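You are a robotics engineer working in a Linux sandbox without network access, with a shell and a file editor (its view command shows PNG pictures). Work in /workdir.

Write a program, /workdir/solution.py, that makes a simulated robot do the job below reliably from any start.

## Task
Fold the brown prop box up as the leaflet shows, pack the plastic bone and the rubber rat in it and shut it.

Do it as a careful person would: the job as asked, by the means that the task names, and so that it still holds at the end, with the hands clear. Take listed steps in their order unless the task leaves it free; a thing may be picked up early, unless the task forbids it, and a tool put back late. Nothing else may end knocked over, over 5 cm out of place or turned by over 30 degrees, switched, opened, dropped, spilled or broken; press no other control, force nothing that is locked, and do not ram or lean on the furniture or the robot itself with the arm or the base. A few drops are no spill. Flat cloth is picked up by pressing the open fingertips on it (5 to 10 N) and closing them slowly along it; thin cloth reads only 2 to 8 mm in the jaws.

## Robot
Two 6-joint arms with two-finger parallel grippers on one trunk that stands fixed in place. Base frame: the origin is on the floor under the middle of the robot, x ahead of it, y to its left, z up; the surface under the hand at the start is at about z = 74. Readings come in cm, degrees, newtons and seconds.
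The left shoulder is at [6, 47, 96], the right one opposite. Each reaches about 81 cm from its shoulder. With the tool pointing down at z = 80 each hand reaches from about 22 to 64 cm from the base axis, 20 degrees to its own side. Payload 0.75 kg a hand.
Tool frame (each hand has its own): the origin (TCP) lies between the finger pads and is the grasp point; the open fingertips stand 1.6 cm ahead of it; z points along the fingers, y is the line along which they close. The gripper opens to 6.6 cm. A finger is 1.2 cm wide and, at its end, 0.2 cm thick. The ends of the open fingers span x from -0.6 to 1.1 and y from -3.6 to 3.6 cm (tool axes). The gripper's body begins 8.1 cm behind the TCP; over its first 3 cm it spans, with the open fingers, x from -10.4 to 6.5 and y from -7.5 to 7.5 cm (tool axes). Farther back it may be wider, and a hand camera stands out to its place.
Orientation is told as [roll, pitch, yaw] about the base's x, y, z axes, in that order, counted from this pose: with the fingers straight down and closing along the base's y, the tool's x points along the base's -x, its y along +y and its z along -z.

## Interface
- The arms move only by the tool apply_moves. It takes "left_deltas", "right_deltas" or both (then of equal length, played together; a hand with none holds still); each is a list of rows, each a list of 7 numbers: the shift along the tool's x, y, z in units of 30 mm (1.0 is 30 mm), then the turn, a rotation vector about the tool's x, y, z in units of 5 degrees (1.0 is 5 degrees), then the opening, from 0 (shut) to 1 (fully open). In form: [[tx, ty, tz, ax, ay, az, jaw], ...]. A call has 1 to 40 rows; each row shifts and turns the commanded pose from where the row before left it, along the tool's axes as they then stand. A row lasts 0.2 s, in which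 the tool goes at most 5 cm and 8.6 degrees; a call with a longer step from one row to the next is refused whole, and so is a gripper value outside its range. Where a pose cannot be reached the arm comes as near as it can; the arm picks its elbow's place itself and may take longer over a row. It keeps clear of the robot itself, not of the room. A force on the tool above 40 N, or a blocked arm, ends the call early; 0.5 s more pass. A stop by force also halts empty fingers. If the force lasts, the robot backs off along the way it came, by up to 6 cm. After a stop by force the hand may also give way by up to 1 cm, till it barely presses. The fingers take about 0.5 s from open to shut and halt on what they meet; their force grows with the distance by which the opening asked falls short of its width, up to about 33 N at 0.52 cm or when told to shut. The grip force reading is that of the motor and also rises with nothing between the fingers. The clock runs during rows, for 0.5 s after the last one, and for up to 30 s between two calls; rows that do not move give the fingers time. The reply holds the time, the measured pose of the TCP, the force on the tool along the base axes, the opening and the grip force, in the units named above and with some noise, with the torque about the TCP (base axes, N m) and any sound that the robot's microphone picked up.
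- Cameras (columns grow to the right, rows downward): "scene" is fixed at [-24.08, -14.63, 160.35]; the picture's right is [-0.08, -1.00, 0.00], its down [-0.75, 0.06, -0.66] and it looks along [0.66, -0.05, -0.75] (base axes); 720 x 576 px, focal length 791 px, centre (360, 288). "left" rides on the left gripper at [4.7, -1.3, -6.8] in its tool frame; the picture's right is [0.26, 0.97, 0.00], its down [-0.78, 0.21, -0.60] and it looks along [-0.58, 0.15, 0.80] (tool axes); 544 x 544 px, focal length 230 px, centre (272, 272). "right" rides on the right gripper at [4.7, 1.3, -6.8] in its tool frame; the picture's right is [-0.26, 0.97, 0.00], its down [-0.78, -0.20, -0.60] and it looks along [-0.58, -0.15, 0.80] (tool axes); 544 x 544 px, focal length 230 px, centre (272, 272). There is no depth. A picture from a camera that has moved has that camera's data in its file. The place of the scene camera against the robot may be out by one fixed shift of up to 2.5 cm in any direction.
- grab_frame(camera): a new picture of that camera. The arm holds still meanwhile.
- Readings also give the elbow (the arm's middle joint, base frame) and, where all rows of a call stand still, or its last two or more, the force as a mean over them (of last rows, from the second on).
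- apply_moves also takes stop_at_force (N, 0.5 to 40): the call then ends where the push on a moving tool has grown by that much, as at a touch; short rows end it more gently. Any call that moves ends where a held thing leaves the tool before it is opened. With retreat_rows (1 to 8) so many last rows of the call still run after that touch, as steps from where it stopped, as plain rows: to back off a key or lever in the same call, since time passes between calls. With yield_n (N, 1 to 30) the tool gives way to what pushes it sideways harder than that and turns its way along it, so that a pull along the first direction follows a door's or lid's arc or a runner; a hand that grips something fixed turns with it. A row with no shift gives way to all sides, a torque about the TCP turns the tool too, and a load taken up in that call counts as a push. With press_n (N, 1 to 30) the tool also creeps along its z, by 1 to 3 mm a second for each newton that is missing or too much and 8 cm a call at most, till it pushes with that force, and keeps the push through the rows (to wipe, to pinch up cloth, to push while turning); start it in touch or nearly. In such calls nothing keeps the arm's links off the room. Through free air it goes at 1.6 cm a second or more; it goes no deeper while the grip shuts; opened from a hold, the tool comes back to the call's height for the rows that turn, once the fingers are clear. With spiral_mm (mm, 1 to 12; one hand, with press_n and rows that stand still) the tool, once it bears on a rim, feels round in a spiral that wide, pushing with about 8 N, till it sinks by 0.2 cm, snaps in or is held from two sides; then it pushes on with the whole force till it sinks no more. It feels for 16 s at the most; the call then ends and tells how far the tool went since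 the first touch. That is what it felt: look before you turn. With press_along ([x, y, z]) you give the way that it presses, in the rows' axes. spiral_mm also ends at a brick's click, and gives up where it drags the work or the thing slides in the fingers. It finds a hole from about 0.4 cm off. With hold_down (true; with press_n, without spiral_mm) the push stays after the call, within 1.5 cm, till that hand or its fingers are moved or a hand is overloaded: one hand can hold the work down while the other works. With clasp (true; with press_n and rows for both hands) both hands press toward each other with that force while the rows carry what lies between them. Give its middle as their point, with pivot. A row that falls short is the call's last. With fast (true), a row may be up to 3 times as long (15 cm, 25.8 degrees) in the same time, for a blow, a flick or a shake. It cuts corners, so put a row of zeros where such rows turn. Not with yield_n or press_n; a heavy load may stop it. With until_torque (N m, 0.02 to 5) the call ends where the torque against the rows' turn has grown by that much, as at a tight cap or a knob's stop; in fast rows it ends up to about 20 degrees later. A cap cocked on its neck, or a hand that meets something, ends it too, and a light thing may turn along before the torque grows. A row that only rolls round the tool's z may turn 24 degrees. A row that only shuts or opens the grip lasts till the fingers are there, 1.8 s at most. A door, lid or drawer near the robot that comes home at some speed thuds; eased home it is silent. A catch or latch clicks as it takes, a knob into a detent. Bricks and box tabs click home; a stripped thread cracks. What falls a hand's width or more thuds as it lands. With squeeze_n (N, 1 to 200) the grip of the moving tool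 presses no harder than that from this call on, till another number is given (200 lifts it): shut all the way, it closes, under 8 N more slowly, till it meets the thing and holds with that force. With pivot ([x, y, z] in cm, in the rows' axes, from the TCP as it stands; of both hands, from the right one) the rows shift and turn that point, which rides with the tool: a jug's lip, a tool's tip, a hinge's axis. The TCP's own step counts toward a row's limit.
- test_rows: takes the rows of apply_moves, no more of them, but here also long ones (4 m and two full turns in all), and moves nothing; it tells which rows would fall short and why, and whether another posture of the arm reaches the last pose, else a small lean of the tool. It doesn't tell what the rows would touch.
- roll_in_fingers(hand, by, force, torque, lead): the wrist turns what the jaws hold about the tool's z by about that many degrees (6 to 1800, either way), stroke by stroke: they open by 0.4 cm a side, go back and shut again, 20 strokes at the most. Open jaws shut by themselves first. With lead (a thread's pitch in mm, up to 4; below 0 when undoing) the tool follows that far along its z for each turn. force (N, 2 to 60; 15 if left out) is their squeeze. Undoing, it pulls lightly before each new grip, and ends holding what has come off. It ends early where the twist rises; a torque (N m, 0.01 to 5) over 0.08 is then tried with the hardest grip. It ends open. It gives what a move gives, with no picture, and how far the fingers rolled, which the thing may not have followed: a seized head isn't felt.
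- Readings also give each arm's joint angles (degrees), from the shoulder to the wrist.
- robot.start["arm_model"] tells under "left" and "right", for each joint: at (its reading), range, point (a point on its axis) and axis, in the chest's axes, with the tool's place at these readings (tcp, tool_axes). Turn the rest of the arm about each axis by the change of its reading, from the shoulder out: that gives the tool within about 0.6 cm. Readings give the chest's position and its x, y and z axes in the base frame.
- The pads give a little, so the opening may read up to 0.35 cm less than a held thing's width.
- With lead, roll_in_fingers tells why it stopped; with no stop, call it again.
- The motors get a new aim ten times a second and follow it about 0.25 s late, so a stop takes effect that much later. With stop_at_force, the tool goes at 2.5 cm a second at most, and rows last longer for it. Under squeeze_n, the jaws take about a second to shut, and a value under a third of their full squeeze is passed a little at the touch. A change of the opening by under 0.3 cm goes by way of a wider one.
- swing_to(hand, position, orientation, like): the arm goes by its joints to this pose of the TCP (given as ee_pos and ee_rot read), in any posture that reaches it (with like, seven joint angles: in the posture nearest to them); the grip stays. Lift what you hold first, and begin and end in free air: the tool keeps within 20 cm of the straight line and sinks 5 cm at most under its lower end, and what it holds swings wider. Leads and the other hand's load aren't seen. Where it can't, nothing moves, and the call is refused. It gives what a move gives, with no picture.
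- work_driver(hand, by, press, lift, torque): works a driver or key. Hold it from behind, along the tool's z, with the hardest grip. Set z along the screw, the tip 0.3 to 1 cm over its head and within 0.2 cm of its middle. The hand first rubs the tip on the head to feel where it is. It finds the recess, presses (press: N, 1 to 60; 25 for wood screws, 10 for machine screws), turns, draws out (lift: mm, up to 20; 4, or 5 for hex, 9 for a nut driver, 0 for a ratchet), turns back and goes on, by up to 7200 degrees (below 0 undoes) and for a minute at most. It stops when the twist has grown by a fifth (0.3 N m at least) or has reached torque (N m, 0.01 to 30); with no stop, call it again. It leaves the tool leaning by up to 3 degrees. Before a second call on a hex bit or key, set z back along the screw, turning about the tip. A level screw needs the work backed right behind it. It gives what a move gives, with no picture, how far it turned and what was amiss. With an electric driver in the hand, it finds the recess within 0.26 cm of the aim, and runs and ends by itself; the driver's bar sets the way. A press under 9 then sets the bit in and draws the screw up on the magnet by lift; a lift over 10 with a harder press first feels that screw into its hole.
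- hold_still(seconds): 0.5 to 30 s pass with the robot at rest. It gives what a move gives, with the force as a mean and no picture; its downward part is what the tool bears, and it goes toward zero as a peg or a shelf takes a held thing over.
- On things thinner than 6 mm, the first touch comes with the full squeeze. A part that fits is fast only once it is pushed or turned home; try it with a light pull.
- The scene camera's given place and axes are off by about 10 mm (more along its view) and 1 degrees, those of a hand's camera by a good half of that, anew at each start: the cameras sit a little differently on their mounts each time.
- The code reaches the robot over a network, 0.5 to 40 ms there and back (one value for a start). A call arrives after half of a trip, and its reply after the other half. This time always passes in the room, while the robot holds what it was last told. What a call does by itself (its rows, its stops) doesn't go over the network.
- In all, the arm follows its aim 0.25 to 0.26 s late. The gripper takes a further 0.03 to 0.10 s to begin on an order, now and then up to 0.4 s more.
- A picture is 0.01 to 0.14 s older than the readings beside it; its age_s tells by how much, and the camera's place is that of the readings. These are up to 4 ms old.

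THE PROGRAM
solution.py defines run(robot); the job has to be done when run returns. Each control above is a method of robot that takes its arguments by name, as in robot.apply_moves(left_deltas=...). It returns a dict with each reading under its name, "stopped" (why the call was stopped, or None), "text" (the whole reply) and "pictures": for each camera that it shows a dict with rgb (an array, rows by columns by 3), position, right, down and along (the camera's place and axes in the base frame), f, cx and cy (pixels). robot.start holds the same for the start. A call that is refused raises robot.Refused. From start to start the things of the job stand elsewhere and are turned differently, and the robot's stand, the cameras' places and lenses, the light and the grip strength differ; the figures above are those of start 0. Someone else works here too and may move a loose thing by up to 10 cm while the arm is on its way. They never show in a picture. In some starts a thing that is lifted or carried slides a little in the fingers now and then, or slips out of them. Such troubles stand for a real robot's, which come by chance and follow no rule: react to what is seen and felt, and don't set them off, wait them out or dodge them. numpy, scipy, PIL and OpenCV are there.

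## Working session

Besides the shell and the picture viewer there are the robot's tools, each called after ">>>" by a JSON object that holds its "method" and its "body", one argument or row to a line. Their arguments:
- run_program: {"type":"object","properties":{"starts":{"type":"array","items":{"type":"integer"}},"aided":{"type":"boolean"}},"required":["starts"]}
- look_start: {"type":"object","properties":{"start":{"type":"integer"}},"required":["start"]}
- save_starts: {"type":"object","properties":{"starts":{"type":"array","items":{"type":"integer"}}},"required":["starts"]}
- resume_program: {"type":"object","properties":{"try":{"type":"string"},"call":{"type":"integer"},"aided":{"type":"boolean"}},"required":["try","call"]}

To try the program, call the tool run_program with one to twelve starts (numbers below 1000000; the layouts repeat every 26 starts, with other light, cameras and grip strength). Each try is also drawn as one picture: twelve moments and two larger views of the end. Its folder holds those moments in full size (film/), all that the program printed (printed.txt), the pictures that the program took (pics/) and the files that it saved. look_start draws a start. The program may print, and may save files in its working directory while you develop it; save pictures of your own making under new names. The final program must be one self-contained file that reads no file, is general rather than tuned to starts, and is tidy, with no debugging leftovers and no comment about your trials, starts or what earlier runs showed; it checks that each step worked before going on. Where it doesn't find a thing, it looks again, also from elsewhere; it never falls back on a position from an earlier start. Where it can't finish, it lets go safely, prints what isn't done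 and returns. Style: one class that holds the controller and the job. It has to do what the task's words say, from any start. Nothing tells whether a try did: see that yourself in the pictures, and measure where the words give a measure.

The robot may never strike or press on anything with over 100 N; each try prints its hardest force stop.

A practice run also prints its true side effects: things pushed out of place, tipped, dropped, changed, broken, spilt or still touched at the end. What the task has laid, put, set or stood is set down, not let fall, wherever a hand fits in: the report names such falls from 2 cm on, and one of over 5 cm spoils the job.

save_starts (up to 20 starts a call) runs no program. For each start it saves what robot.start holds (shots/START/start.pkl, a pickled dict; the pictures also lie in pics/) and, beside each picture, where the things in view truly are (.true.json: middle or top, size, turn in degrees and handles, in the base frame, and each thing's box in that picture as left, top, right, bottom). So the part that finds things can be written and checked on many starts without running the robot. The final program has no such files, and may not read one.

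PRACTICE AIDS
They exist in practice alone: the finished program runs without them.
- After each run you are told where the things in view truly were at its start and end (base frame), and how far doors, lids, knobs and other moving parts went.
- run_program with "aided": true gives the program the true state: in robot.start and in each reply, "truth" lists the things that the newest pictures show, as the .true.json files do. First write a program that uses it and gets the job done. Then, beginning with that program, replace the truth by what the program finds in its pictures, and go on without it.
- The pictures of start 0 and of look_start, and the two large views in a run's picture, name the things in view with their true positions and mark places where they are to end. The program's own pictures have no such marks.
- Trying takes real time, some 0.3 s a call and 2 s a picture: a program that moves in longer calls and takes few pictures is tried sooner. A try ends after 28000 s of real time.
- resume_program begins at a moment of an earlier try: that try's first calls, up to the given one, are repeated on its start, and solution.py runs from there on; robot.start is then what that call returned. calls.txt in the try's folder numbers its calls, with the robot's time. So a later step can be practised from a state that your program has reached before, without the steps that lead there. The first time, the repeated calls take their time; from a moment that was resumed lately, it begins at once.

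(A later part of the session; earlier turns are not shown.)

```bash
cd /workdir; cat dev/ops7.py dev/ops12.py dev/ops13.py dev/ops16.py dev/ops17.py dev/e29.py dev/e30.py
```

```text
def BW(b,p,R,**k):
    o,F=b.E.box(); return Way(F.T@(A(*p)-o),F.T@R,**k)
def carry(b,h,name,to,yaw_to):
    t=b.T[name]; c=A(*t['centre'][:2],74); c2=A(*to,74); cand=[]; dy=(yaw_to-t['yaw']+90)%180-90
    for fl in(0,180):
        for lam in(-30,-15,0,15,30):
            for phi in(-24,-12,0,12,24):
                R=RZ(t['yaw']+fl)@RX(phi)@RY(lam)@R0; z=.55+abs(cs_(phi)[1])*1.6+.6*abs(cs_(lam)[1])
                W=lambda p,dz,R,j,z=z:BW(b,p+UP*(z+dz),R,jaw=j,pt=A(.25,0,1.65)); R2=RZ(dy)@R
                ws=[W(c,9,R,.55),W(c,0,R,.55),W(c,0,R,0),W(c,8,R,0),W(c2,8,R2,0),W(c2,0,R2,0),W(c2,0,R2,.55),W(c2,9,R2,.55)]
                cand.append((min(5,score(b,h,ws))-.04*abs(phi)-.02*abs(lam),ws))
    sc,ws=max(cand,key=lambda x:x[0]); b.swing(**{h:ws[0]},tag=f'carry {sc:.0f}'); M(b,h,ws[1]); ws[2].n=6; M(b,h,ws[2],squeeze_n=15,tag='grip'); M(b,h,ws[3:6],step=3); ws[6].n=4; M(b,h,ws[6:],tag='put')
def roll(b,k=.9,FH=25,ph=40,X0=0):
    b.sync(); h='left'; t0=b.ang('roll')
    def mk(fl,lam):
        def way(y,z,phi,w=6.59,cmd=None,F=(0,0),n=None):
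            c=A(0,-cs_(phi)[0],cs_(phi)[1]); up=A(0,cs_(phi)[1],cs_(phi)[0]); l=lam; up=up*cs_(l)[0]-A(cs_(l)[1],0,0)
            return Way(A(X0,y,z+.6*cs_(l)[1]*cs_(phi)[0])+c*w/2,aim(-up,c*fl),F=(0,*F),jaw=np.clip((w if cmd is None else cmd)/6.59,0,1),pt=A(.25,0,1.65),n=n)
        return way
    KEY=lambda w:[w(18,6,ph),w(15,.3,ph),w(8.8,3.5,ph),w(8.8,3.6,34,6),w(8.8,3.6,15,4),w(8.8,2,0,1),w(8.8,9,0,3)]
    sc,w=max([(min(8,score(b,h,KEY(w)))-lam*.1,w) for fl in(-1,) for lam in(0,6,12) for w in[mk(fl,lam)]],key=lambda x:x[0])
    W=holder(b,'right',(0,-4,0),KEY(w),tilts=(15,22,28)); hold(b,'right',W,FH); b.sync()
    def on(f,**kw):
        H=A(8.67,.15)+.15*cs_(f-90); p=H+5.6*cs_(f)-np.interp(f,[8,30,90-ph],[.8,.9,1.3])*cs_(90-ph) if f<90-ph else H+np.interp(f,[50,90],[4.3,4])*cs_(f)
        return w(p[0]+b.shift()[1],max(p[1],.2),ph,F=k*min(f,18)/4.5*cs_(f+90)+[-2*(f<45),0],**kw)
    b.swing(left=w(18,9,ph),tag=f'roll {sc:.0f}'); b.pic(h); b.sync()
    M(b,h,[w(17.5,5,ph),w(16,1,ph)]); M(b,h,[w(15.3,.2,ph,F=(0,-1.5),n=3),w(14.3,.2,ph,F=(-1,-1.5),n=3),w(13.6,.2,ph,F=(-3,0),n=3)],tag='plough',learn=0)
    for f in(14,22,32,44,58,72,82,88): M(b,h,on(f,n=3),tag=f'f{f}',learn=.7)
    rest(b,5); b.pic('scene'); b.store(); d=b.shift()
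    def vee(t,phi,l=3.4,sq=0,dy=0,F=3,n=2):
        wt=np.interp(t,[90,155,180],[8,15,65]); T=panel_frames({'front wall':90,'wall top':wt,'inner wall':t-wt})['inner wall']; q=(T[0]@[0,14.24+l,-.15]+T[1])[1:]
        ww=min(6.59,(8.82-q[0])/cs_(phi)[0]); z=min(4.2,q[1]-ww*cs_(phi)[1])
        return w(8.95+d[1]+dy,z,phi,ww,ww-sq,F=(-F,0),n=n)
    for t,p in((t0-15,ph),(t0,30),(105,20),(120,18),(135,18),(150,18),(160,18)): M(b,h,vee(t,p),squeeze_n=33,tag=f'vee{t:.0f}',learn=.7)
    b.store(); unhold(b,'right',W); b.swing(right=ik('right',PARK['right'],rot([0,0,0])),tag='free')
    M(b,h,[vee(t,p,sq=s,dy=dy,F=0) for t,p,s,dy in((160,12,0,2),(162,6,.1,4),(164,0,.1,6))],tag='vee164',learn=.7)
    for t,s in((170,.2),(175,.4),(180,.6),(180,1)): M(b,h,vee(t,0,sq=s,dy=6,F=0,n=3),tag=f'vee{t}',learn=0); b.say(st(b,h),b.ang('wall top'),b.ang('inner wall'),b.ang('front wall'))
    rest(b,6); b.store()
    y=14.82+d[1]; M(b,h,[w(y,2.2,0,1,0,n=3),w(y+1.5,2.2,0,4,n=4),w(y+1.5,9,0,4)],tag='open'); b.pic('left'); b.say(b.angles(True))
def turn_to(b,x,y,yaw):
    """drag by the lid end, then by the base"""
    for k in range(2):
        b.sync(); o,F=b.E.box(); tgt=lambda p:(A(x,y,74)+RZ(yaw)@A(*p,0)-o-F@A(*p,0))[:2]
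        if abs((b.E.x[-1]-yaw+180)%360-180)>6:
            p=(0,-27); d=(RZ((yaw-b.E.x[-1]+180)%360-180)@F@A(0,-27-2,0)-F@A(0,-27-2,0))[:2]; shove(b,'right',p,d); o,F=b.E.box()
        if np.linalg.norm(o[:2]-[x,y])>1.2: shove(b,'right',(0,-5),A(x,y)-o[:2])
def lway(X,lam=0):
    def way(y,z,phi,w=6.59,cmd=None,F=(0,0),n=None):
        c=A(0,-cs_(phi)[0],cs_(phi)[1]); up=A(0,cs_(phi)[1],cs_(phi)[0]); up=up*cs_(lam)[0]-A(cs_(lam)[1],0,0)
        return Way(A(X,y,z)+c*w/2,aim(-up,-c),F=(0,*F),jaw=np.clip((w if cmd is None else cmd)/6.59,0,1),pt=A(.25,0,1.65),n=n)
    return way
def holder2(b,h,p,others,dirs,zc=6):
    p=A(*p); c=[]
    for tilt,az in dirs:
        for yaw in range(0,360,15):
            R=aim(lean(az,tilt),A(*cs_(yaw),0))
            W=lambda z,F=(0,0,0),n=None,d=(0,0,0),R=R:Way(p+UP*z+d,R,F=F,jaw=0,pt=A(.25-.6*np.clip(R[2,0]*8,-1,1),0,1.68),n=n)
            c.append((min(3,apart(W(0),others),(sph(W(0))[:-1,2]-SPH[:-1,3]).min()-zc+1,(55-stretch(b,h,[W(0)]))/2),W))
    return max([(min(m,score(b,h,[W(9),W(0)])/4),W) for m,W in sorted(c,key=lambda x:-x[0])[:30]],key=lambda x:x[0])
def bend_top(b,FH=25,end=122,Y=11):
    b.sync(); h='left'; a0=chord(b,'roll')
    def on(w,a,n=2):
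        ph=np.interp(a,[30,90],[46,56]); p=A(13.56,.15)+np.interp(a,[20,60,120],[3.6,4,3.6])*cs_(a)+.45*cs_(a-90)
        return w(p[0]+b.shift()[1],max(.4,p[1]),ph,2.5*0,F=3*cs_(a+90),n=n)
    c=[]
    for X in(-5,0,4):
        w=lway(X); KEY=[w(21,3,46,0)]+[on(w,a) for a in(15,60,90,end)]
        m,W=holder2(b,'right',(0,Y,0),KEY,[(t,a) for t in(30,36) for a in(75,90,105)]); c.append((min(m,score(b,h,KEY)/4),X,W))
    b.say([(round(x[0],1),x[1]) for x in c]); m,X,W=max(c,key=lambda x:x[0]); w=lway(X); b.say(W(0).R[:,0],W(0).R[:,2])
    def show(): b.pic(h); b.say('   ',st(b,h),*[b.ang(n) for n in('front wall','wall top','inner wall')])
    hold(b,'right',W,FH); b.swing(left=w(22,9,46,0),tag='over'); b.pic(h); b.sync()
    M(b,h,[w(21,2,46,0),w(20,.5,46,0)])
    for As in((a0-8,a0,a0+15,a0+30),(70,85,100),(110,end)): M(b,h,[on(w,a) for a in As],learn=0,tag=f'a{As[-1]:.0f}'); show()
    rest(b,5); M(b,h,[on(w,100),on(w,70),w(19,5,50,0),w(19,10,46,0)],learn=0); unhold(b,'right',W); show()
def roll(b,FH=25,ph=46):
    b.sync(); h='left'; w=lway(0); t0=chord(b,'roll')
    KEY=[w(13,4,0,0),w(18,6,ph),w(15,.3,ph),w(12,2.5,ph),w(8.8,3.5,ph),w(8.8,3.6,15,4),w(8.8,2,10,2)]
    W=holder(b,'right',(0,-4,0),KEY,tilts=(15,22,28),zc=7.5); hold(b,'right',W,FH); b.sync()
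    def show(): b.pic(h); b.say('   ',st(b,h),*[b.ang(n) for n in('front wall','wall top','inner wall','left side','right side')])
    def go(ws,tag,**k):
        for i in range(3):
            r=M(b,h,ws(),tag=tag,**{'learn':0,**k})
            if not r['stopped']: return
            M(b,'right',[W(.2,(0,0,-3),2),W(.2,(0,0,-FH),4)])
    def on(f,n=2):
        H=A(8.67,.15)+.15*cs_(f-90); phi=np.interp(f,[50,80],[ph,57]); p=H+5.4*cs_(f)-1.4*cs_(90-ph) if f<90-ph else H+np.interp(f,[90-ph,90],[4,4])*cs_(f)
        return w(p[0]+b.shift()[1],max(p[1],.3),phi,F=3*cs_(f+90),n=n)
    def pin(f,ww,dz=0,k=0,n=2):
        phi=max(-5,85-t0-f); p=A(8.67,.15)+5.1*cs_(f)+(2.8+dz)*cs_(90-phi)+ww/2*cs_(-phi); return w(p[0]+b.shift()[1],p[1],phi,ww,F=k*cs_(f+90),n=n)
    b.swing(left=pin(0,3.2,8),tag='roll'); b.pic(h); b.sync()
    M(b,h,[pin(0,3.2,4),pin(0,3.2),pin(0,0,n=5),pin(0,0,n=3)],squeeze_n=25,tag='pinch')
    go(lambda:[pin(f,0,k=min(6,f/3)) for f in(10,20,30,38)],'lift'); rest(b,3); show()
    M(b,h,[pin(22,0),pin(22,3.2,n=4),pin(22,3.2,4),w(21,7,ph),w(18,1,ph)],tag='back',learn=0); f0=b.ang('front wall'); show()
    for fs in((f0,f0+8,f0+16),(48,56),(64,72),(80,88,94)): go(lambda:[on(f) for f in fs],f'f{fs[-1]}')
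    rest(b,3); show(); b.store(); tuck(b,W,FH)
def tuck(b,W=None,FH=25,X=0):
    h='left'; d=b.shift(); w=lway(X); t0=b.ang('roll')
    def vee(t,dy=0,sq=0,Fy=4,phi=None):
        T=(45,70,90,105,120,135,150,162,180); a=np.interp(t,T,(2.9,2.8,2.8,3,3.2,3.4,3.6,3.8,3.9)); Fz=np.interp(t,T,(0,4,6,7,7,6,5,4,3))
        if phi is None: phi=np.interp(t,T,(57,50,42,35,28,21,15,13,0))
        wt=np.interp(t,[45,100,165],[15,40,90]); T=panel_frames({'front wall':90,'wall top':wt,'inner wall':t-wt})['inner wall']; q=(T[0]@[0,14.24+a,-.15]+T[1])[1:]
        ww=(8.82-q[0])/cs_(phi)[0]; return w(8.7+d[1]+dy,q[1]-ww*cs_(phi)[1],phi,ww,ww-sq,F=(-Fy,-Fz),n=3)
    def show(): b.pic(h); b.say('   ',st(b,h),*[b.ang(n) for n in('front wall','wall top','inner wall','left side','right side')])
    for t in(45,70,90,105,120,135,150,162): M(b,h,vee(t),tag=f'vee{t}',learn=0,squeeze_n=40); show()
    b.store()
    if W: unhold(b,'right',W)
    else: p,R=b.planned('right'); M(b,'right',[Way(p,R,n=4),Way(p+UP*1.5,R,n=3),Way(p+UP*11,R)])
    b.swing(right=ik('right',PARK['right'],rot([0,0,0])),tag='free')
    M(b,h,[vee(162,dy,Fy=0,phi=p) for p,dy in((12,1),(6,2),(0,3))],tag='level',learn=0); show()
    for t,s in((172,0),(180,0),(180,.3),(180,1)): M(b,h,vee(t,3,s,0,0),tag=f'vee{t}',learn=0); show()
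    b.sync(); b.store(); y=8.85; M(b,h,[w(y,1.3,0,1,0,n=3),w(y+1.5,1.3,0,4,n=4),w(y+1.5,1.3,0,4,n=3)],tag='open'); show()
    if b.ang('wall top')>70 and b.ang('inner wall')>75: M(b,h,w(y+1.5,9,0,4)); b.pic('left')
    b.say(b.angles(True))
def nudge(b,goal=9,top=28):
    f=best_flap(b,'right',(0,13.56),(0,1),(1,0),5.22,(0,),(12,17)); over(f,-1)
    for k,sq in enumerate((7,7,8,9,10,11)):
        if chord(b,'roll')>=goal: return
        stroke2(f,'roll',sq=sq,F=21,top=top,hold=2)
    raise RuntimeError('no nudge')
def bend_top(b,FH=25,end=104,Y=10.8):
    b.sync(); h='left'; a0=chord(b,'roll'); JW=2.5
    def on(w,a,n=2):
        ph=np.interp(a,[30,90],[46,56]); H=A(13.56,.15)+.15*cs_(a-90)
        p=H+5.2*cs_(a)-1.3*cs_(90-ph) if a<90-ph else H+np.interp(a,[90-ph,90],[3.9,3.9])*cs_(a)
        if p[1]<.2: p=p+(.2-p[1])/cs_(90-ph)[1]*cs_(90-ph)
        return Wl(w,p,ph,3*cs_(a+90)*min(1,a/15)+[0,-2*(a<12)],n)
    def Wl(w,p,ph,F=(0,0),n=None):
        q=A(*p)+JW*A(-cs_(ph)[0],cs_(ph)[1])*0
        return w(q[0]+b.shift()[1],q[1],ph,JW,F=F,n=n)
    c=[]
    for X in(-3,0,3):
        w=lway(X); KEY=[w(21,3,46,JW)]+[on(w,a) for a in(15,60,90,end)]
        m,W=holder2(b,'right',(0,Y,0),KEY,[(t,a) for t in(30,36) for a in(75,90,105)]); c.append((min(m,score(b,h,KEY)/4),X,W))
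    b.say([(round(x[0],1),x[1]) for x in c]); m,X,W=max(c,key=lambda x:x[0]); w=lway(X); b.say(W(0).R[:,0],W(0).R[:,2])
    def show(): b.pic(h); b.say('   ',st(b,h),*[b.ang(n) for n in('front wall','wall top','inner wall')])
    hold(b,'right',W,FH); b.swing(left=w(22,9,46,JW),tag='over'); b.pic(h); b.sync()
    M(b,h,[w(21,2,46,JW),w(20,.2,46,JW,F=(0,-2),n=4)])
    for As in((0,a0,a0+10,a0+20),(45,58,70),(82,94,end)): M(b,h,[on(w,a) for a in As],learn=0,tag=f'a{As[-1]:.0f}'); show()
    rest(b,5); M(b,h,[on(w,80),on(w,60),w(20,3,50,JW),w(20,10,46,JW)],learn=0); unhold(b,'right',W); show()
ROLL=np.array([
 # fw  wt  iw   a   roll lam  Fy  Fz
 (42,  52,  1, 2.6, 48, 0, 0, 0),
 (52,  62,  3, 2.6, 50, 0, -1, -1),
 (62,  70,  5, 2.6, 52, 0, -2, -1.5),
 (74,  72,  5, 2.6, 54, 0, -4, -1),
 (81,  77,  5, 2.7, 48, 0, -4, -2.5),
 (83,  88,  7, 2.8, 38, 0, -3, -4),
 (85,  93, 14, 3.1, 28, 0, -3, -5),
 (89,  96, 30, 3.3, 19, 0, -3, -6),
 (90,  97, 46, 4.0, 12, 0, -3, -5)])
ERR=[0,0]
def roll_way(b,u,X=0,off=0,n=None,Fz=None,sq=0):
    f,wt,iw,a,phi,lam,fy,fz=[np.interp(u,np.arange(len(ROLL)),ROLL[:,k]) for k in range(8)]
    P=panel_frames({'front wall':f,'wall top':wt,'inner wall':iw})['inner wall']; th=f+wt+iw
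    q=(P[0]@[0,14.24+a,-.15]+P[1])[1:]+(off+np.interp(th,[100,150,200],[.2,.15,0]))*cs_(th-90)+[0,.6*cs_(lam)[1]]
    H=A(8.67,.15)+.15*cs_(f-90); w=4.3
    if u>=3: C=H+4.9*cs_(f)-q; w=max(np.linalg.solve(np.array([cs_(f),-cs_(-phi)]).T,q-H)[1],C@cs_(-phi)-.07*C@cs_(90-phi),.9)
    p=q+w*cs_(-phi)
    return lway(X,lam)(p[0]+b.shift()[1]+ERR[0],p[1]+ERR[1],phi,w,max(0,w-sq),F=(fy,fz if Fz is None else Fz),n=n)
def roll(b,FH=25,ph=50):
    b.sync(); h='left'; w=lambda u,**k:roll_way(b,u,**k); o=lway(0); t0=chord(b,'roll')
    def on(f,n=2,off=0):
        p=A(8.67,.15)+(.3+off)*cs_(f-90)+4.0*cs_(f); return o(p[0]+b.shift()[1],max(p[1],.4),ph,0,F=3*cs_(f+90)*(off==0),n=n)
    def pin(f,ww,dz=0,k=0,n=2):
        phi=max(-5,85-t0-f); p=A(8.67,.15)+5.1*cs_(f)+(2.8+dz)*cs_(90-phi)+ww/2*cs_(-phi); return o(p[0]+b.shift()[1],p[1],phi,ww,F=k*cs_(f+90),n=n)
    KEY=[pin(0,3.2),pin(35,0),on(20),on(88)]+[w(u) for u in range(9)]+[o(8.8,.2,5,3.3)]
    W=holder(b,'right',(0,-5,0),KEY,tilts=(15,22,28),zc=7.5); hold(b,'right',W,FH); b.sync()
    def show(): b.pic(h); b.say('   ',st(b,h),*[b.ang(n) for n in('front wall','wall top','inner wall','left side','right side','left front ear','right front ear')])
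    b.swing(left=pin(0,3.2,8),tag='roll'); b.pic(h); b.sync()
    M(b,h,[pin(0,3.2,4)]); M(b,h,[pin(0,3.2),pin(0,0,n=5),pin(0,0,n=3)],squeeze_n=25,tag='pinch',learn=0)
    M(b,h,[pin(f,0,k=min(6,f/3)) for f in(10,20,30,36)],tag='lift'); rest(b,3); show()
    M(b,h,[pin(22,0),pin(22,3.2,n=4),pin(22,3.2,4),o(16.8,7,30,0)],tag='back'); M(b,h,[o(16,3.5,ph-8,0),o(15,1.2,ph,0)],tag='down'); f0=b.ang('front wall')
    for fs in((f0-5,f0+5,f0+15),(48,60),(72,80,86)): M(b,h,[on(f) for f in fs],tag=f'f{fs[-1]}')
    rest(b,3); show(); M(b,h,[on(65),on(45,off=.5),w(0,off=1.5)],tag='off'); show(); b.store()
    roll2(b,W,1)
def roll2(b,W,u0):
    h='left'; w=lambda u,**k:roll_way(b,u,**k); o_=lway(0); o=lambda y,z,*a,**k:o_(y+b.shift()[1]+ERR[0],z+ERR[1],*a,**k)
    def show(): b.pic(h); b.say('   ',st(b,h),*[b.ang(n) for n in('front wall','wall top','inner wall','left side','right side','left front ear','right front ear')])
    for u in range(u0,9):
        r=M(b,h,[w(x,n=1) for x in np.linspace(u-1,u,6)[(u>1):]],tag=f'u{u}',learn=0,squeeze_n=40); show()
        if u in(5,8): b.store()
    M(b,h,[o(8.85,.1,6,3.3,F=(-2,-5),n=5),o(8.85,0,6,3.3,F=(-2,-7),n=3)],tag='down',learn=0); show()
    for ww,cmd,fz in((2.4,2.4,-4),(1.7,1.6,-3),(1.1,.8,0),(1,0,0),(1,0,-5)): M(b,h,o(8.85,.1,5,ww,cmd,F=(0,fz),n=5),tag=f'w{cmd}',learn=0); show()
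    b.store(); M(b,h,[o(9,.6,5,1.3,0,n=2),o(9.6,.8,5,2.6,n=4),o(9.6,.8,5,2.6,n=3)],tag='open',learn=0); show()
    if b.ang('wall top')>70 and b.ang('inner wall')>80: M(b,h,[o(10,3,8,3),o(11,9,12,3.5)]); b.store(); show()
    b.say(b.angles(True))
def up(b,h,dz=10):
    p,R=b.planned(h); M(b,h,[Way(p,R,n=4),Way(p+UP*dz,R)])
def pway(X,fl=-1,lam=0):
    def way(p,phi,w=0,cmd=None,F=(0,0),n=None):
        c=A(0,-cs_(phi)[0],cs_(phi)[1]); up=A(0,cs_(phi)[1],cs_(phi)[0]); up=up*cs_(lam)[0]-A(cs_(lam)[1],0,0)
        return Way(A(X,*p),aim(-up,c*fl),F=(0,*F),jaw=np.clip((w if cmd is None else cmd)/6.59,0,1),pt=A(.25,0,1.65),n=n)
    return way
def lidpt(bw,ld,d,off=0,fl=None,a=0):
    p=A(-8.65,.15)+4.9*cs_(180-bw)+d*cs_(180-bw-ld)+off*cs_(270-bw-ld)
    return p if fl is None else p+a*cs_(180-bw-ld-fl)
LID=('back wall','lid','lid flap','left lid wing','right lid wing')
def lshow(b,h='right'): b.pic('scene'); b.pic(h); b.say('   ',st(b,'left'),st(b,'right'),*[b.ang(n) for n in LID+('left side','right side','left back ear','wall top')],b.angles().split(' B')[1])
def front_hold(b,F=15,roll=40):
    b.sync(); w=pway(0); b.swing(left=w((10,11),roll),tag='over'); M(b,'left',w((7.9,6.5),roll)); M(b,'left',[w((7.6,5.3),roll,F=(0,-3),n=3),w((7.6,5.3),roll,F=(0,-F),n=4)],tag='hold')
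def raise_lid(b):
    b.sync(); h='right'; f0=b.ang('lid flap')
    def pin(T,ww,out=0,n=2,k=0,w=None):
        fl=f0-T*.2; return (w or W)(lidpt(.8*T,.2*T,16.2,0,fl,2+out),T+fl-90,ww,F=k*cs_(90-T),n=n)
    W=max([pway(0,fl,l) for fl in(1,-1) for l in(0,10)],key=lambda w:score(b,h,[pin(T,0,w=w) for T in(0,20,40,65)]+[pin(38,0,6,w=w)]+[w(lidpt(30,8,14,3),-65)]))
    b.swing(right=pin(0,3.5,7),tag='over'); M(b,h,pin(0,3.5,3)); M(b,h,[pin(0,3.5),pin(0,0,n=5),pin(0,0,n=2)],squeeze_n=15,tag='pinch',learn=0)
    for Ts in((10,20,35),(50,65)): M(b,h,[pin(T,0,k=1) for T in Ts],tag='lift'); lshow(b)
    rest(b,3); M(b,h,[pin(50,0),pin(35,0),pin(35,3.5,n=4),pin(35,3.5,5)],tag='off'); lshow(b)
PATH=np.array([(30,6,14,-65),(50,12,13.5,-65),(70,18,13,-62),(88,28,12,-55),(90,45,11,-45),(90,60,10.5,-35),(90,70,10.5,-28),(90,78,11,-22),(90,84,11.5,-18),(90,90,12,-15)])
def lid_way(b,fl,u,off=.4,F=2,n=None):
    bw,ld,d,phi=[np.interp(u,np.arange(len(PATH)),PATH[:,k]) for k in range(4)]
    return pway(0,fl)(lidpt(bw,ld,d,off),phi,F=F*cs_(90-bw-ld),n=n)
def push_lid(b,us,first=True):
    h='right'; fl=max((1,-1),key=lambda f:score(b,h,[lid_way(b,f,u) for u in range(10)]))
    if first:
        b.sync(); w=pway(0,fl); p=lid_way(b,fl,us[0],4).p[1:]; b.swing(right=w((-34,27),-40),tag='behind'); M(b,h,[w((-34,p[1]+2),-65),lid_way(b,fl,us[0],4,0)],tag='under')
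    for u0,u in zip(us,us[1:]): M(b,h,[lid_way(b,fl,x,n=2) for x in np.linspace(u0,u,4)],tag=f'u{u}',learn=0); lshow(b)
    return fl
def up(b,h,dz=10):
    p,R=b.planned(h); M(b,h,[Way(p,R,n=4),Way(p+UP*dz,R)])
def press_top(b):
    b.sync(); h='right'; W=None; c=[]
    for fl in(1,-1):
        for t in(10,18):
            R=aim(-UP*cs_(t)[0]+A(.5,.866,0)*cs_(t)[1],A(fl,0,0)); W=lambda X,z,F=0,n=None,R=R:Way(A(X,7.95,z),R,F=(0,0,-F),jaw=0,pt=A(.25,0,1.65),n=n)
            c.append((min(10,score(b,h,[W(0,12),W(0,5)]))+t*.1,W))
    W=max(c,key=lambda x:x[0])[1]; b.swing(right=W(0,12),tag='over'); M(b,h,W(0,6.3))
    for F in(5,15,25): M(b,h,W(0,5.3,F,4),tag=f'top{F}',learn=0); b.pic(h); b.say(st(b,h),b.ang('wall top'),b.ang('inner wall'),b.ang('front wall'))
    M(b,h,[W(0,5.3,0,3),W(0,12)])
def run(robot):
    b=Ctl(robot); b.load('/workdir/runs/049_start15/state390.pkl'); b.say('BEGIN'); b.cap=43
    try:
        up(b,'right'); up(b,'left',8); b.travel('left',PARK['left']+[0,-6,0],rot([0,0,0])); b.pic('scene'); press_top(b); b.store()
        for nm,hg,u,L in(('left lid wing',(7.7,-23.3),(1,0),3.98),('right lid wing',(-7.7,-23.3),(-1,0),3.98),('lid flap',(0,-29.7),(0,-1),3.95)):
            crease(best_flap(b,'right',hg,u,(u[1],u[0]),L,(0,),(12,18)),nm,62,[(85,8,12),(100,26,12),(125,36,12)],sq=11,F=20,n=5); b.store()
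    except RuntimeError as e: b.say(e)
    b.pic('scene'); b.store(); b.save()
def run(robot):
    b=Ctl(robot); b.load('/workdir/runs/050_start15/state475.pkl'); b.say('BEGIN'); b.cap=43
    try:
        place(b,43,-8,(0,-12)); b.pic('scene'); place(b,43,-8,(0,0))
        for nm,hg,u,L in(('right lid wing',(-7.7,-23.3),(-1,0),3.98),('left lid wing',(7.7,-23.3),(1,0),3.98)):
            crease(best_flap(b,'right',hg,u,(u[1],u[0]),L,(0,),(12,18)),nm,70,[(85,8,12),(100,26,12),(125,36,12),(137,36,12)],sq=11,F=20,n=6); b.store()
        b.pic('scene'); place(b,41,-8,(0,0)); b.store()
        front_hold(b); raise_lid(b); b.store(); push_lid(b,[0,1,2,3,4,5]); b.store()
    except RuntimeError as e: b.say(e)
    b.pic('scene'); b.store(); b.save()
```

```bash
cd /workdir; ls runs/050_start15 runs/050_start15/pics | head -80; cat rep.py r7.py; cat lg.sh mk.sh
```

```text
runs/050_start15:
calls.txt
film
film.png
log.pkl
log.txt
pics
printed.txt
rec.pkl
solution.py
state403.pkl
state433.pkl
state461.pkl
state474.pkl
state475.pkl

runs/050_start15/pics:
451_scene.json
451_scene.png
455_scene.json
455_scene.png
459_right.json
459_right.png
461_right.json
461_right.png
463_right.json
463_right.png
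466_right.json
466_right.png
498_right.json
498_right.png
527_right.json
527_right.png
540_scene.json
540_scene.png
"""local physics replica with the robot's interface"""
import numpy as np, mujoco as mj, cv2, sys, os, pickle
src=lambda f:open('/workdir/dev/'+f).read()
exec(src('lib1.py').split('STD=')[0]); exec(src('model.py'))
KJ=A(1.4,4.2,5,.8,1.2,.17); FR=A(.15,1.14,.4,.15,.28,.17)
exec('def grav'+src('lib2.py').split('def grav')[1].split('class Way')[0])
S=lambda v:' '.join(f'{x:.6g}' for x in np.ravel(v)); Q=lambda R:S(Rot.from_matrix(R).as_quat()[[3,0,1,2]])
HL={n:(16.5 if 'side' in n or n in('front wall','back wall') else 4.5 if 'ear' in n else 14 if n=='lid flap' else 15.3) for n in PANELS if n!='base'}
FING=np.array([(.25+sx*(.6+.39*min(s,6)),y,1.65-s) for sx in(-1,1) for s in(0,6,9.7) for y in(.07*min(s,6),.25+.42*min(s,6))])
GB=[((0,0,-9.6),(2,7.5,1.5)),((-6,0,-12.7),(4.4,2.5,2.5)),((4.8,0,-8.7),(1.7,2,1.7)),((0,0,-15),(2.5,3,4))]
def xml(kc,mu,items):
    assets='';
    def body(n):
        nonlocal assets
        par,piv,ax,poly=PANELS[n]; k=n.replace(' ','_')
        if 'ear' in n: poly=[(np.sign(x)*max(abs(x),8.5),y) for x,y in poly]
        if n=='inner wall': poly=[p for p in poly if abs(p[0])>7]
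        assets+=f'<mesh name="{k}" vertex="{S(np.array([(x,y,z) for x,y in poly for z in(-.15,.15)])/100)}"/>'
        j='<freejoint/>' if not par else f'<joint name="{k}" pos="{S(A(*piv,0)/100)} " axis="{S([*ax,0])}" stiffness="{kc*HL[n]*.573}" damping="{kc*HL[n]*.02}" armature="2e-5"/>'
        g=f'<geom name="{k}" type="mesh" mesh="{k}" density="150" friction="{mu[0]}" contype="1" conaffinity="7"/>' if par else f'<geom name="base" type="box" size=".0815 .0866 .0015" density="150" friction="{mu[0]}" contype="1" conaffinity="7"/>'
        if n=='inner wall': g+=''.join(f'<geom name="tab_{i}" type="box" pos="{x} .188 0" size=".016 .0042 .0015" mass=".0001" friction="{mu[2]}" contype="16" conaffinity="0"/>' for i,x in enumerate((-.045,.045)))
        if n=='base': g+=f'<geom name="floor" type="box" pos="0 .04 -.003" size=".08 .0382 .0045" mass=".0001" friction="{mu[2]}" contype="0" conaffinity="16"/>'
        if n=='wall top': j=j.replace('/>',' range="-1 1.71" limited="true" solreflimit=".005 1"/>')
        return f'<body name="{k}">{j}{g}'+''.join(body(c) for c in PANELS if PANELS[c][0]==n)+'</body>'
    box=body('base'); arms=act=eq=''
    for s in(1,-1): assets+=f'<mesh name="f{s}" vertex="{S(FING*[1,s,1]/100)}"/>'
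    for h in SG:
        J=lambda i,ax:f'<joint name="{h}{i}" axis="{ax}" armature="{[.2,.5,.5,.05,.05,.01][i]}" damping="{KJ[i]*57.3*.07}" frictionloss="{(FR[i]+.1*(i==1))*KJ[i]}" solimpfriction=".999 .9999 .001" solreffriction=".005 1"/><inertial pos="0 0 0" mass=".3" diaginertia=".001 .001 .001"/>'
        ct=f'contype="{2 if h=="left" else 8}" conaffinity="{9 if h=="left" else 3}" priority="2" friction="{mu[1]}"'
        fs=''.join(f'<body gravcomp="1"><joint name="{h}f{s}" type="slide" axis="0 {s} 0" armature=".3" damping="60" range="0 .034"/><geom name="{h[0]}F{s}" type="mesh" mesh="f{s}" mass=".03" {ct}/></body>' for s in(1,-1))
        gb=''.join(f'<geom name="{h[0]}B{i}" type="box" pos="{S(A(*p)/100)}" size="{S(A(*z)/100)}" mass=".05" {ct}/>' for i,(p,z) in enumerate(GB))
        B=lambda p='0 0 0',q='1 0 0 0':f'<body gravcomp="1" pos="{p}" quat="{q}">'
        arms+=B(S(shoulder(h)/100))+J(0,'0 0 1')+B()+J(1,'0 1 0')+B(S(RY(-EL)[:,0]*L1/100),Q(RY(-90)))+J(2,'0 1 0')+B(S([L2/100,0,0]))+J(3,'1 0 0')+B()+J(4,'0 1 0')+B()+J(5,'1 0 0')+B(S([L3/100,0,0]),Q(CT))+gb+fs+'</body>'*7
        act+=''.join(f'<position joint="{h}{i}" kp="{KJ[i]*57.3}"/>' for i in range(6))+f'<position joint="{h}f1" kp="25000" forcerange="-66 66" forcelimited="true"/>'
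        eq+=f'<joint joint1="{h}f1" joint2="{h}f-1" solimp=".99 .999 .001" solref=".005 1"/>'
    return f'''<mujoco><option timestep=".002" integrator="implicitfast" cone="elliptic" impratio="10"/><compiler angle="radian"/><default><geom solref=".005 1" solimp=".98 .999 .001"/></default><asset>{assets}</asset>
<worldbody><geom name="table" type="plane" pos="0 0 .74" size="2 2 1" friction=".3" priority="1" contype="15" conaffinity="15"/>{arms}{box}</worldbody><equality>{eq}</equality><actuator>{act}</actuator></mujoco>'''
class Rep:
    class Refused(Exception): pass
    def __init__(s,pose=(42,-21,0),ang={},kc=.1,yl=9.5,mu=(.3,.55,.3),seed=0,err=0):
        s.m=m=mj.MjModel.from_xml_string(xml(kc,mu,0)); s.d=d=mj.MjData(m); s.rng=np.random.default_rng(seed); s.names=list(HL)
        s.ad=np.array([m.joint(n.replace(' ','_')).qposadr[0] for n in s.names]); s.b0=m.body('base').jntadr[0]; a=m.jnt_qposadr[s.b0]; s.ba=a
        d.qpos[a:a+7]=[pose[0]/100,pose[1]/100,.7415,np.cos(np.radians(pose[2])/2),0,0,np.sin(np.radians(pose[2])/2)]
        s.rest=A(*[max([v for k,v in ang.items() if n.endswith(k)],default=0) for n in s.names]); d.qpos[s.ad]=np.radians(s.rest); s.latched=False
        s.P={};s.q={};s.jaw={};s.sq={h:33 for h in SG}; s.off={h:s.rng.normal(size=6)*err*A(.1,.1,.1,.3,.3,.5) for h in SG}; s.err=s.rng.normal(size=3)*err*A(.08,.08,.3)
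        for i,h in enumerate(SG):
            s.P[h]=(A(28,-38*SG[h],102),rot([0,0,0])); s.q[h]=ik(h,*s.P[h]); d.qpos[8*i:8*i+6]=np.radians(s.q[h]); d.qpos[8*i+6:8*i+8]=.033; s.jaw[h]=1; s.aim(h,s.q[h],1)
        s.yl=A(*[yl for n in s.names]); s.film=[]; s.con={}; s.lp={h:np.zeros(3) for h in SG}; s.run(.3); s.start=s.reply()
    def aim(s,h,q,j):
        i=list(SG).index(h); s.d.ctrl[7*i:7*i+6]=np.radians(q+s.off[h]+[0,.39+.22*(grav(h,q)-6.5),.05,0,0,0]); s.d.ctrl[7*i+6]=j*.033; s.m.actuator_forcerange[7*i+6]=[-2*s.sq[h],66]
    def run(s,t):
        for k in range(int(round(t/.02))):
            th=np.degrees(s.d.qpos[s.ad]); s.rest=np.clip(s.rest,np.minimum(th-14,.62*(th-10)),th+np.clip(.6*s.rest,14,24)); span=np.where(th>s.rest,np.maximum(14,s.rest/.62+10-s.rest),np.clip(.6*s.rest,14,24))
            a=dict(zip(s.names,th))
            if a['front wall']>84 and a['wall top']>80 and a['front wall']+a['wall top']+a['inner wall']>266: s.latched=True
            if s.latched: s.rest[[s.names.index(n) for n in('front wall','wall top','inner wall')]]=90
            s.m.qpos_spring[s.ad]=np.radians(th-s.yl*np.clip((th-s.rest)/span,-1,1)); mj.mj_step(s.m,s.d,10)
        f=np.zeros(6); tot={}
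        for i,c in enumerate(s.d.contact):
            n=sorted([s.m.geom(c.geom1).name,s.m.geom(c.geom2).name],key=lambda x:x[1] not in 'FB')
            if 'table' in n and n[0][1] not in 'FB': continue
            mj.mj_contactForce(s.m,s.d,i,f); k='/'.join(x if x[1] in 'FB' else ''.join(w[0] for w in x.split('_')) for x in n); tot[k]=tot.get(k,0)+f[0]
        for k,v in tot.items(): s.con[k]=max(s.con.get(k,0),v)
    def touched(s):
        c,s.con=s.con,{}; return ' '.join(f'{k}:{v:.0f}' for k,v in c.items() if v>.5)
    def force(s,h):
        i=list(SG).index(h); q=np.degrees(s.d.qpos[8*i:8*i+6]); p,R,ax,pt=fk(h,q)
        return q-s.off[h],np.linalg.solve(np.hstack([np.cross(ax,(p-pt)/100),ax]),s.d.qfrc_constraint[8*i:8*i+6])
    def reply(s,stop=None):
        r=dict(clock=s.d.time,stopped=stop,text='clock: 0'+(f'\n{stop}' if stop else '')+('\nsound: click' if s.latched and not s.__dict__.get('told') else ''),pictures={c:None for c in('left','right','scene')}); s.told=s.latched
        for i,h in enumerate(SG):
            q,F=s.force(h); p,R=fk(h,q)[:2]; k=q*[SG[h],1,1,SG[h],1,SG[h]]
            r.update({h+'_ee_pos':p,h+'_ee_rot':rpy(R),h+'_force':F[:3],h+'_torque':F[3:],h+'_grip_width':s.d.qpos[8*i+6]*200,h+'_grip_force':max(0,-s.d.actuator_force[7*i+6]/2),h+'_joint angles':[k[0],k[1],0,*k[2:]]})
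        R=s.d.body('base').xmat.reshape(3,3)
        r['truth']=[dict(name='brown prop box',centre=s.d.body('base').xpos*100+[*s.err[:2],0],yaw=np.degrees(np.arctan2(R[1,0],R[0,0]))+180+s.err[2],tilt=round(np.degrees(np.arccos(min(1,R[2,2])))))]+[dict(name=n,now=round(np.degrees(s.d.qpos[a]),1)) for n,a in zip(s.names,s.ad)]
        return r
    def apply_moves(s,squeeze_n=None,**k):
        hs=[h for h in SG if h+'_deltas' in k]; stop=None
        for h in hs:
            if squeeze_n: s.sq[h]=min(33,squeeze_n)
        for i in range(len(k[hs[0]+'_deltas'])):
            old={h:(s.q[h],s.jaw[h]) for h in hs}
            for h in hs:
                r=np.array(k[h+'_deltas'][i]); assert np.linalg.norm(r[:3])*3<=5 and np.linalg.norm(r[3:6])*5<=8.6 and 0<=r[6]<=1,r
                p,R=s.P[h]; s.P[h]=(p+R@r[:3]*3,R@RV(r[3:6]*5)); q=ik(h,*s.P[h],s.q[h]); s.jaw[h]=r[6]
                if margin(q)<0: stop='out of reach'
                else: s.q[h]=q
            for t in(.2,.4,.6,.8,1):
                for h in hs: s.aim(h,old[h][0]+(s.q[h]-old[h][0])*t,old[h][1]+(s.jaw[h]-old[h][1])*t)
                s.run(.04)
                for h in hs: s.lp[h]=.75*s.lp[h]+.25*s.force(h)[1][:3]
            for h in hs: s.con['%sFmax'%h[0]]=max(s.con.get('%sFmax'%h[0],0),np.linalg.norm(s.lp[h])*(np.linalg.norm(s.lp[h])>38))
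            if any(np.linalg.norm(s.lp[h])>46 for h in hs): stop=f'F stop row {i}'
            if stop:
                for h in hs: s.q[h]=s.force(h)[0]; s.P[h]=fk(h,s.q[h])[:2]; s.aim(h,s.q[h],s.jaw[h])
                break
        s.run(.5); s.snap(); return s.reply(stop)
    def hold_still(s,seconds): s.run(seconds); return s.reply()
    def grab_frame(s,camera): return s.reply()
    def snap(s):
        out=[]
        for g in range(1,s.m.ngeom):
            if s.m.geom_type[g]==7: i=s.m.geom_dataid[g]; v=s.m.mesh_vert[s.m.mesh_vertadr[i]:][:s.m.mesh_vertnum[i]]
            else: v=s.m.geom_size[g]*np.array([(x,y,z) for x in(-1,1) for y in(-1,1) for z in(-1,1)])
            out.append((s.m.geom(g).name,(v@s.d.geom_xmat[g].reshape(3,3).T+s.d.geom_xpos[g])*100))
        s.film.append(out)
    def show(s,idx,pose,views=((0,90),(90,0)),ctr=(0,0,4),sc=9,size=(260,260),f='/workdir/v/a.png'):
        rows=[]
        for az,el in views:
            row=[]; Vv=(RZ(pose[2]+az)@RY(-el)); o=A(pose[0],pose[1],74)+RZ(pose[2])@ctr
            for i in idx:
                im=np.full((size[1],size[0],3),255,np.uint8)
                for n,v in sorted(s.film[i],key=lambda x:(x[1]@Vv[:,0]).mean()):
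                    P=(v-o)@Vv; hull=cv2.convexHull(((P[:,1:]*[sc,-sc]+A(*size)/2)*16).astype(np.int32)); col=(200,60,0) if n[:2]=='lF' else (0,0,220) if n[:2]=='rF' else (170,170,170) if n[1]=='B' else (0,140,0) if 'ear' in n or 'wing' in n else (0,0,0)
                    cv2.polylines(im,[hull],True,col,1,cv2.LINE_AA,4)
                cv2.putText(im,str(i+1),(3,14),0,.5,(0,0,0)); im[:,-1]=im[-1]=128; row.append(im)
            rows.append(np.hstack(row))
        cv2.imwrite(f,np.vstack(rows))
def load(*fs):
    g={'__name__':'x'}; os.makedirs('/tmp/rep_start0',exist_ok=True); os.chdir('/tmp/rep_start0')
    exec(compile('\n'.join(src(f+'.py').replace('from model import *','') for f in('lib1','model','fit0','est0','lib2','ops')+fs),'all','exec'),g); return g
def ctl(g,r,verbose=True):
    b=g['Ctl'](r); b.start_est(); b.say=lambda *a:print(*a,'{'+r.touched()+'}') if verbose else 0; return b
from rep import *
g=load('ctl2','ops3','ops4','ops5','ops6','ops7','ops9','ops10','ops12','ops13','ops14','ops16','ops17')
wg,fp=map(float,sys.argv[1:3]); P=(41,-8,0)
r=Rep(P,{'side':90,'back ear':77,'front ear':90,'front wall':90,'wall top':90,'inner wall':90,'wing':wg,'flap':fp},err=0); b=ctl(g,r); b.cap=43; b.store=lambda:0
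g['front_hold'](b); g['raise_lid'](b); g['push_lid'](b,[0,1,2,3,4,5,6,7,8,9])
n=len(r.film); r.show([5,7,8,10,11,13,15,16,17,n-1],P,views=((0,0),),ctr=(0,-8,12),sc=4,size=(190,170))
#!/bin/sh
r=$1; shift
for s in "$@"; do echo "== $s"; sed -n '/BEGIN/,$p' runs/${r}_start$s/log.txt | grep -v -e BEGIN -e ^FLAP -e '^look' | sed -e "s/stopped: //" | cut -c1-${W:-230}; done
#!/bin/sh
cat dev/lib1.py dev/model.py dev/fit0.py dev/est0.py dev/lib2.py dev/ops.py "$@" | grep -v '^from model' > solution.py
```

```bash
cd /workdir; cat dev/est0.py dev/fit0.py; ls v
```

```text
CAMP={'left':A(4.7,-1.3,-6.8),'right':A(4.7,1.3,-6.8)}
TIP=A(.25,0,1.6)
NA=30
ARM_SD=A(*[1,1,1,1.5,2.5,1.5],*[.5]*3,*[.6]*3,*[.08,.15,1,1],*[.3]*8,*[.15]*6)
def arm_true(h,q,x,want_j=False):
    p,R,ax,pt=fk(h,q); n=np.cross; up=unit(pt[2]-pt[1])
    ms=[(0.8,pt[1]+up*21,1),(0.32,(pt[2]+pt[3])/2,2),(0.41,pt[3]-ax[3]*4,3),(0.72,p-R[:,2]*11.5,5)]
    tau=A(*[sum(m*.0981*ax[j]@n(c-pt[j],[0,0,-1]) for m,c,k in ms if k>=j) for j in range(1,5)])-[8,3.4,0,0]
    p,R,ax,pt=fk(h,q+x[:6])
    scr=lambda ax,pt:np.vstack([n(ax,p-pt).T*np.pi/180,np.array(ax).T])
    Jq=scr(ax,pt)
    Ja=scr(np.array([[1,0,0],[0,1,0],n(ax[0],ax[1]),up,n(up,ax[1]),n(ax[2],ax[3]),n(ax[3],ax[4]),n(ax[4],ax[5])]),pt[[0,0,1,2,2,2,3,3]])
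    Jt=np.vstack([np.array([[1,0,0],[0,1,0],[0,0,1],up,ax[3],ax[1]]).T,np.zeros((3,6))])
    J=np.hstack([Jq,np.zeros((6,6)),Jq[:,1:5]*tau,Ja,Jt]); d=J[:,12:]@x[12:]
    return (p+d[:3],RV(d[3:])@R,J) if want_j else (p+d[:3],RV(d[3:])@R)
class Est:
    def __init__(s,o,yaw):
        s.x=np.zeros(2*NA+3); s.x[-3:]=[o[0],o[1],yaw]; s.P=np.diag(np.r_[ARM_SD,ARM_SD,.05,.05,.1]**2)
    def sl(s,h): return slice(0,NA) if h=='left' else slice(NA,2*NA)
    def box(s): return A(*s.x[-3:-1],74),RZ(s.x[-1])
    def camera(s,h,pic,read):
        x=s.x[s.sl(h)]; q=readq(h,read); p0,Rr=fk(h,q)[:2]; p,R,J=arm_true(h,q,x,True)
        Rc=np.array([pic['right'],pic['down'],pic['along']]).T
        c=p+R@(Rr.T@(pic['position']-p0)+x[6:9]); Rc=R@RV(x[9:12])@Rr.T@Rc
        u,_,vt=np.linalg.svd(Rc); Rc=u@vt
        J[:3]+=np.cross(J[3:].T,c-p).T*np.pi/180; J[:3,6:9]=R; J[3:,9:12]=R
        o,F=s.box(); G=np.zeros((6,len(s.x))); G[:,s.sl(h)]=J
        G[0,-3]=G[1,-2]=G[5,-1]=-1; G[:3,-1]=-np.cross([0,0,1],c-o)*np.pi/180
        return Rc.T@F,F.T@(c-o),np.kron(np.eye(2),F.T)@G
    def update(s,h,pic,read):
        R,c,G=s.camera(h,pic,read); N=np.diag([.03**2]*3+[.07**2]*3)
        R1,c1,Hh,n,med=fit(pic,R,c)
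        y=np.r_[c1-c,VR(R1.T@R)]
        if not n>80: return None
        Pi=np.diag([1/1.2**2]*3+[1/16]*3); C=np.linalg.inv(Hh+1e-3*np.eye(6)); y=C@(Hh+Pi)@y
        K=s.P@G.T@np.linalg.inv(G@s.P@G.T+C+N); s.x=s.x+K@y; s.P=s.P-K@G@s.P
        return n,y
def aim(z,y):
    z=unit(z); y=unit(y-z*(z@y)); return np.array([np.cross(y,z),y,z]).T
def lean(az,tilt): return A(np.sin(np.radians(tilt))*np.cos(np.radians(az)),np.sin(np.radians(tilt))*np.sin(np.radians(az)),-np.cos(np.radians(tilt)))
class Cal(Bot):
    def start_est(s):
        o,F=s.frame(); s.E=Est(o,s.T['brown prop box']['yaw']+180)
    def motor(s,h,p,R):
        x=s.E.x[s.E.sl(h)]; pm,Rm=p,R
        for i in range(3):
            q=ik(h,pm,Rm,s.q[h])
            if q is None: s.say('no ik',h,p); break
            pt,Rt=arm_true(h,q,x); pm=pm+p-pt; Rm=R@Rt.T@Rm
        return pm,Rm
    def true(s,h): return arm_true(h,readq(h,s.last),s.E.x[s.E.sl(h)])
    def W(s,h,pb,Rb,pt=TIP):
        o,F=s.E.box(); R=F@Rb; return s.motor(h,o+F@A(*pb)-R@pt,R)
    def where(s,h,pt=TIP):
        o,F=s.E.box(); p,R=s.true(h); return F.T@(p+R@pt-o)
    def look(s,h):
        u=s.E.update(h,s.pic(h),s.last); s.say('look',h,u)
    def calibrate(s,h,n=7):
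        o,F=s.E.box(); rng=np.random.default_rng(3); k=0
        while k<n:
            R=RV(rng.uniform(0,35)*unit([*rng.normal(size=2),0]))@rot([0,0,SG[h]*45+(k/(n-1)-.5)*200])
            look=R@A(-.35,0,.93)
            if look[2]>-.8: continue
            hgt=rng.uniform(8,14); tgt=o+F@A(rng.uniform(-8,4),rng.uniform(-10,12),0)
            p=tgt-look/abs(look[2])*hgt*.7; p[2]=74+hgt; q=ik(h,p,R)
            if margin(q)<8 or q[4]<25 or abs(q[3])>70 or q[2]<25 or p[0]<25: continue
            s.travel(h,p,R,jaw=1); s.look(h); k+=1
    def angles(s): return ' '.join(f"{''.join(w[0] for w in n.split())}={t['now']:.0f}" for n,t in s.T.items() if 'now' in t and abs(t['now'])>.5)+' box '+str(s.T['brown prop box']['centre'])+' '+str(s.T['brown prop box']['yaw'])+' t'+str(s.T['brown prop box']['tilt'])
    def store(s): pickle.dump(dict(x=s.E.x,P=s.E.P,cmd=s.cmd,q=s.q,jaw=s.jaw,T=s.T,calls=s.calls),open(f'state{s.calls}.pkl','wb'))
    def load(s,f):
        d=pickle.load(open(f,'rb')); s.E=Est([0,0],0); s.E.x,s.E.P,s.cmd,s.q,s.jaw,s.calls=d['x'],d['P'],d['cmd'],d['q'],d['jaw'],d['calls']; s.T={**d['T'],**s.T}
    def to(s,h,pb,Rb,pt=TIP,fix=0,**kw):
        r=s.path(h,[s.W(h,pb,Rb,pt)],quiet=True,**kw)
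        for i in range(fix):
            e=s.E.box()[1]@(A(*pb)-s.where(h,pt))
            if abs(e).max()<.07: break
            r=s.go(h,s.cmd[h][0]+e,quiet=True)
        s.say(f'#{s.calls}',h[0],'aim',A(*pb),'at',s.where(h,pt),'F',r[h+'_force'],s.angles())
        return r
def variant():
    d=os.path.dirname(os.getcwd()); n=os.path.basename(os.getcwd())
    return int(n.split('start')[1].split('_')[0])//26
from model import *
from scipy.ndimage import map_coordinates
def flat_samples(step=.5):
    sil=[];cre=[]
    polys={n:np.array(v[3]) for n,v in PANELS.items()}
    for n,P in polys.items():
        for i in range(len(P)):
            a,b=P[i],P[(i+1)%len(P)]; L=np.linalg.norm(b-a); d=(b-a)/L; nr=A(d[1],-d[0])
            if L<.8: continue
            k=max(1,int(L/step))
            for s in (np.arange(k)+.5)/k:
                if min(s,1-s)*L<.25: continue
                p=a+s*(b-a)
                ins=lambda q:any(cv2.pointPolygonTest(Q.astype(np.float32),tuple(map(float,q)),False)>0 for Q in polys.values())
                if not any(ins(p+nr*e) for e in (.1,.4,.8)): sil.append([*p,*nr])
                elif ins(p+nr*.05) and n not in('wall top','inner wall') and (nr[0]+nr[1])>0 and abs(p[1]-13.56)>.1: cre.append([*p,*nr])
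    return np.array(sil),np.array(cre)
SIL,CRE=flat_samples()
def feats(rgb):
    I=rgb.astype(np.float32)+4
    lum=I.mean(2); ref=np.percentile(lum,85)
    ch=np.log(cv2.GaussianBlur(I[...,0],(0,0),.8)/cv2.GaussianBlur(I[...,1],(0,0),.8))
    dark=cv2.morphologyEx((lum<.36*ref).astype(np.uint8),cv2.MORPH_OPEN,np.ones((7,7),np.uint8))
    dark=cv2.dilate(dark,np.ones((7,7),np.uint8))
    return ch,np.log(lum),dark
def proj(P,R,c,f,cx,cy):
    Q=(P-c)@R.T; return Q[:,:2]/np.maximum(Q[:,2:],.5)*f+[cx-.5,cy-.5],Q
def fit(pic,R,c,sig=(1.2,4.),verbose=False):
    """R,c: camera in the box frame"""
    ch,lum,dark=feats(pic['rgb']); f,cx,cy=pic['f'],pic['cx'],pic['cy']; H,W=ch.shape
    R0,c0=R.copy(),c.copy()
    for it,(rng,sg) in enumerate([(40,14),(40,10),(30,7),(20,5),(14,3),(10,2),(8,1.3),(6,1),(6,1)]):
        rows=[]
        for kind,S in (('s',SIL),('c',CRE)):
            if kind=='c' and it<3: continue
            N=np.c_[S[:,2:],0*S[:,0]]
            P=np.c_[S[:,:2],0*S[:,0]+.3]
            if kind=='s': P[:,2]=np.where(((c-P)*N).sum(1)>0,0,.3)
            uv,Q=proj(P,R,c,f,cx,cy); T=np.cross(N,[0,0,1])
            t=proj(P+T*.05,R,c,f,cx,cy)[0]-uv; t/=np.linalg.norm(t,axis=1,keepdims=True)+1e-9
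            n=np.c_[t[:,1],-t[:,0]]; dn=((proj(P+N*.05,R,c,f,cx,cy)[0]-uv)*n).sum(1)/.05; n*=np.sign(dn)[:,None]; sc=abs(dn)
            ok=(Q[:,2]>2)&(uv[:,0]>3)&(uv[:,0]<W-4)&(uv[:,1]>3)&(uv[:,1]<H-4)
            uv,Q,n,t,sc=uv[ok],Q[ok],n[ok],t[ok],sc[ok]
            d=np.arange(-rng,rng+.1,.5)
            def prof(im,off):
                G=uv[:,None,None]+n[:,None,None]*(d[None,:,None,None]+np.reshape(off,(-1,1,1,1)))+t[:,None,None]*np.array([-2,0,2.])[None,None,:,None]
                return cv2.remap(im,G[...,0].reshape(len(uv),-1).astype(np.float32),G[...,1].reshape(len(uv),-1).astype(np.float32),cv2.INTER_LINEAR,borderMode=cv2.BORDER_REPLICATE).reshape(G.shape[:3]).mean(2)
            if len(uv)==0: continue
            bad=prof(dark.astype(np.float32),0)>.1
            if kind=='s':
                s=(prof(ch,-1)+prof(ch,-2)-prof(ch,1)-prof(ch,2))/2/.04
                if rng<10: s=(prof(ch,-1)-prof(ch,1))/.03
            else:
                w=np.maximum(sc*.35,1.5); lb=cv2.GaussianBlur(lum,(0,0),1.2)
                s=((prof(lb,w)+prof(lb,-w))/2-prof(lb,0)-.5*abs(prof(lb,w)-prof(lb,-w)))/.025
            s=np.where(bad,0,s).clip(0,None)
            pk=(s>=np.roll(s,1,1))&(s>np.roll(s,-1,1))&(s>1)
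            sc_=np.where(pk,np.minimum(s,3)*np.exp(-d**2/2/(sg*2)**2),0)
            j=sc_.argmax(1); good=(sc_.max(1)>.1)&(j>0)&(j<len(d)-1); j=j.clip(1,len(d)-2); i=np.arange(len(j))
            a,b_,c_=s[i,j-1],s[i,j],s[i,j+1]; r=d[j]+.25*(a-c_)/np.minimum(a-2*b_+c_,-1e-6)
            gq=np.c_[n*f/Q[:,2:],-(n*Q[:,:2]).sum(1)*f/Q[:,2]**2]@R   # d pixel / d point
            Pw=Q@R
            J=np.c_[-gq,-np.cross(Pw,gq)*np.pi/180]
            s0=sg*(1 if kind=='s' else np.maximum(1,sc*.12))
            w=1/(1+(r/s0)**2)**(1 if it<3 else 2)/s0**2*.3
            rows.append((J[good],r[good],w[good]))
        J,r,w=[np.concatenate(x) for x in zip(*rows)]
        x0=np.r_[c-c0,VR(R.T@R0)]; Pi=np.diag([1/sig[0]**2]*3+[1/sig[1]**2]*3)
        Hh=J.T@(J*w[:,None]); dx=np.linalg.solve(Hh+Pi,J.T@(w*r)-Pi@x0)
        c=c+dx[:3]; R=(RV(dx[3:])@R.T).T
    return R,c,Hh,(abs(r)<1.5).sum(),np.median(abs(r))
a.png
blank.npy
blank.png
leaf.png
m0.png
m1.png
m2.png
maps.png
s0.png
```

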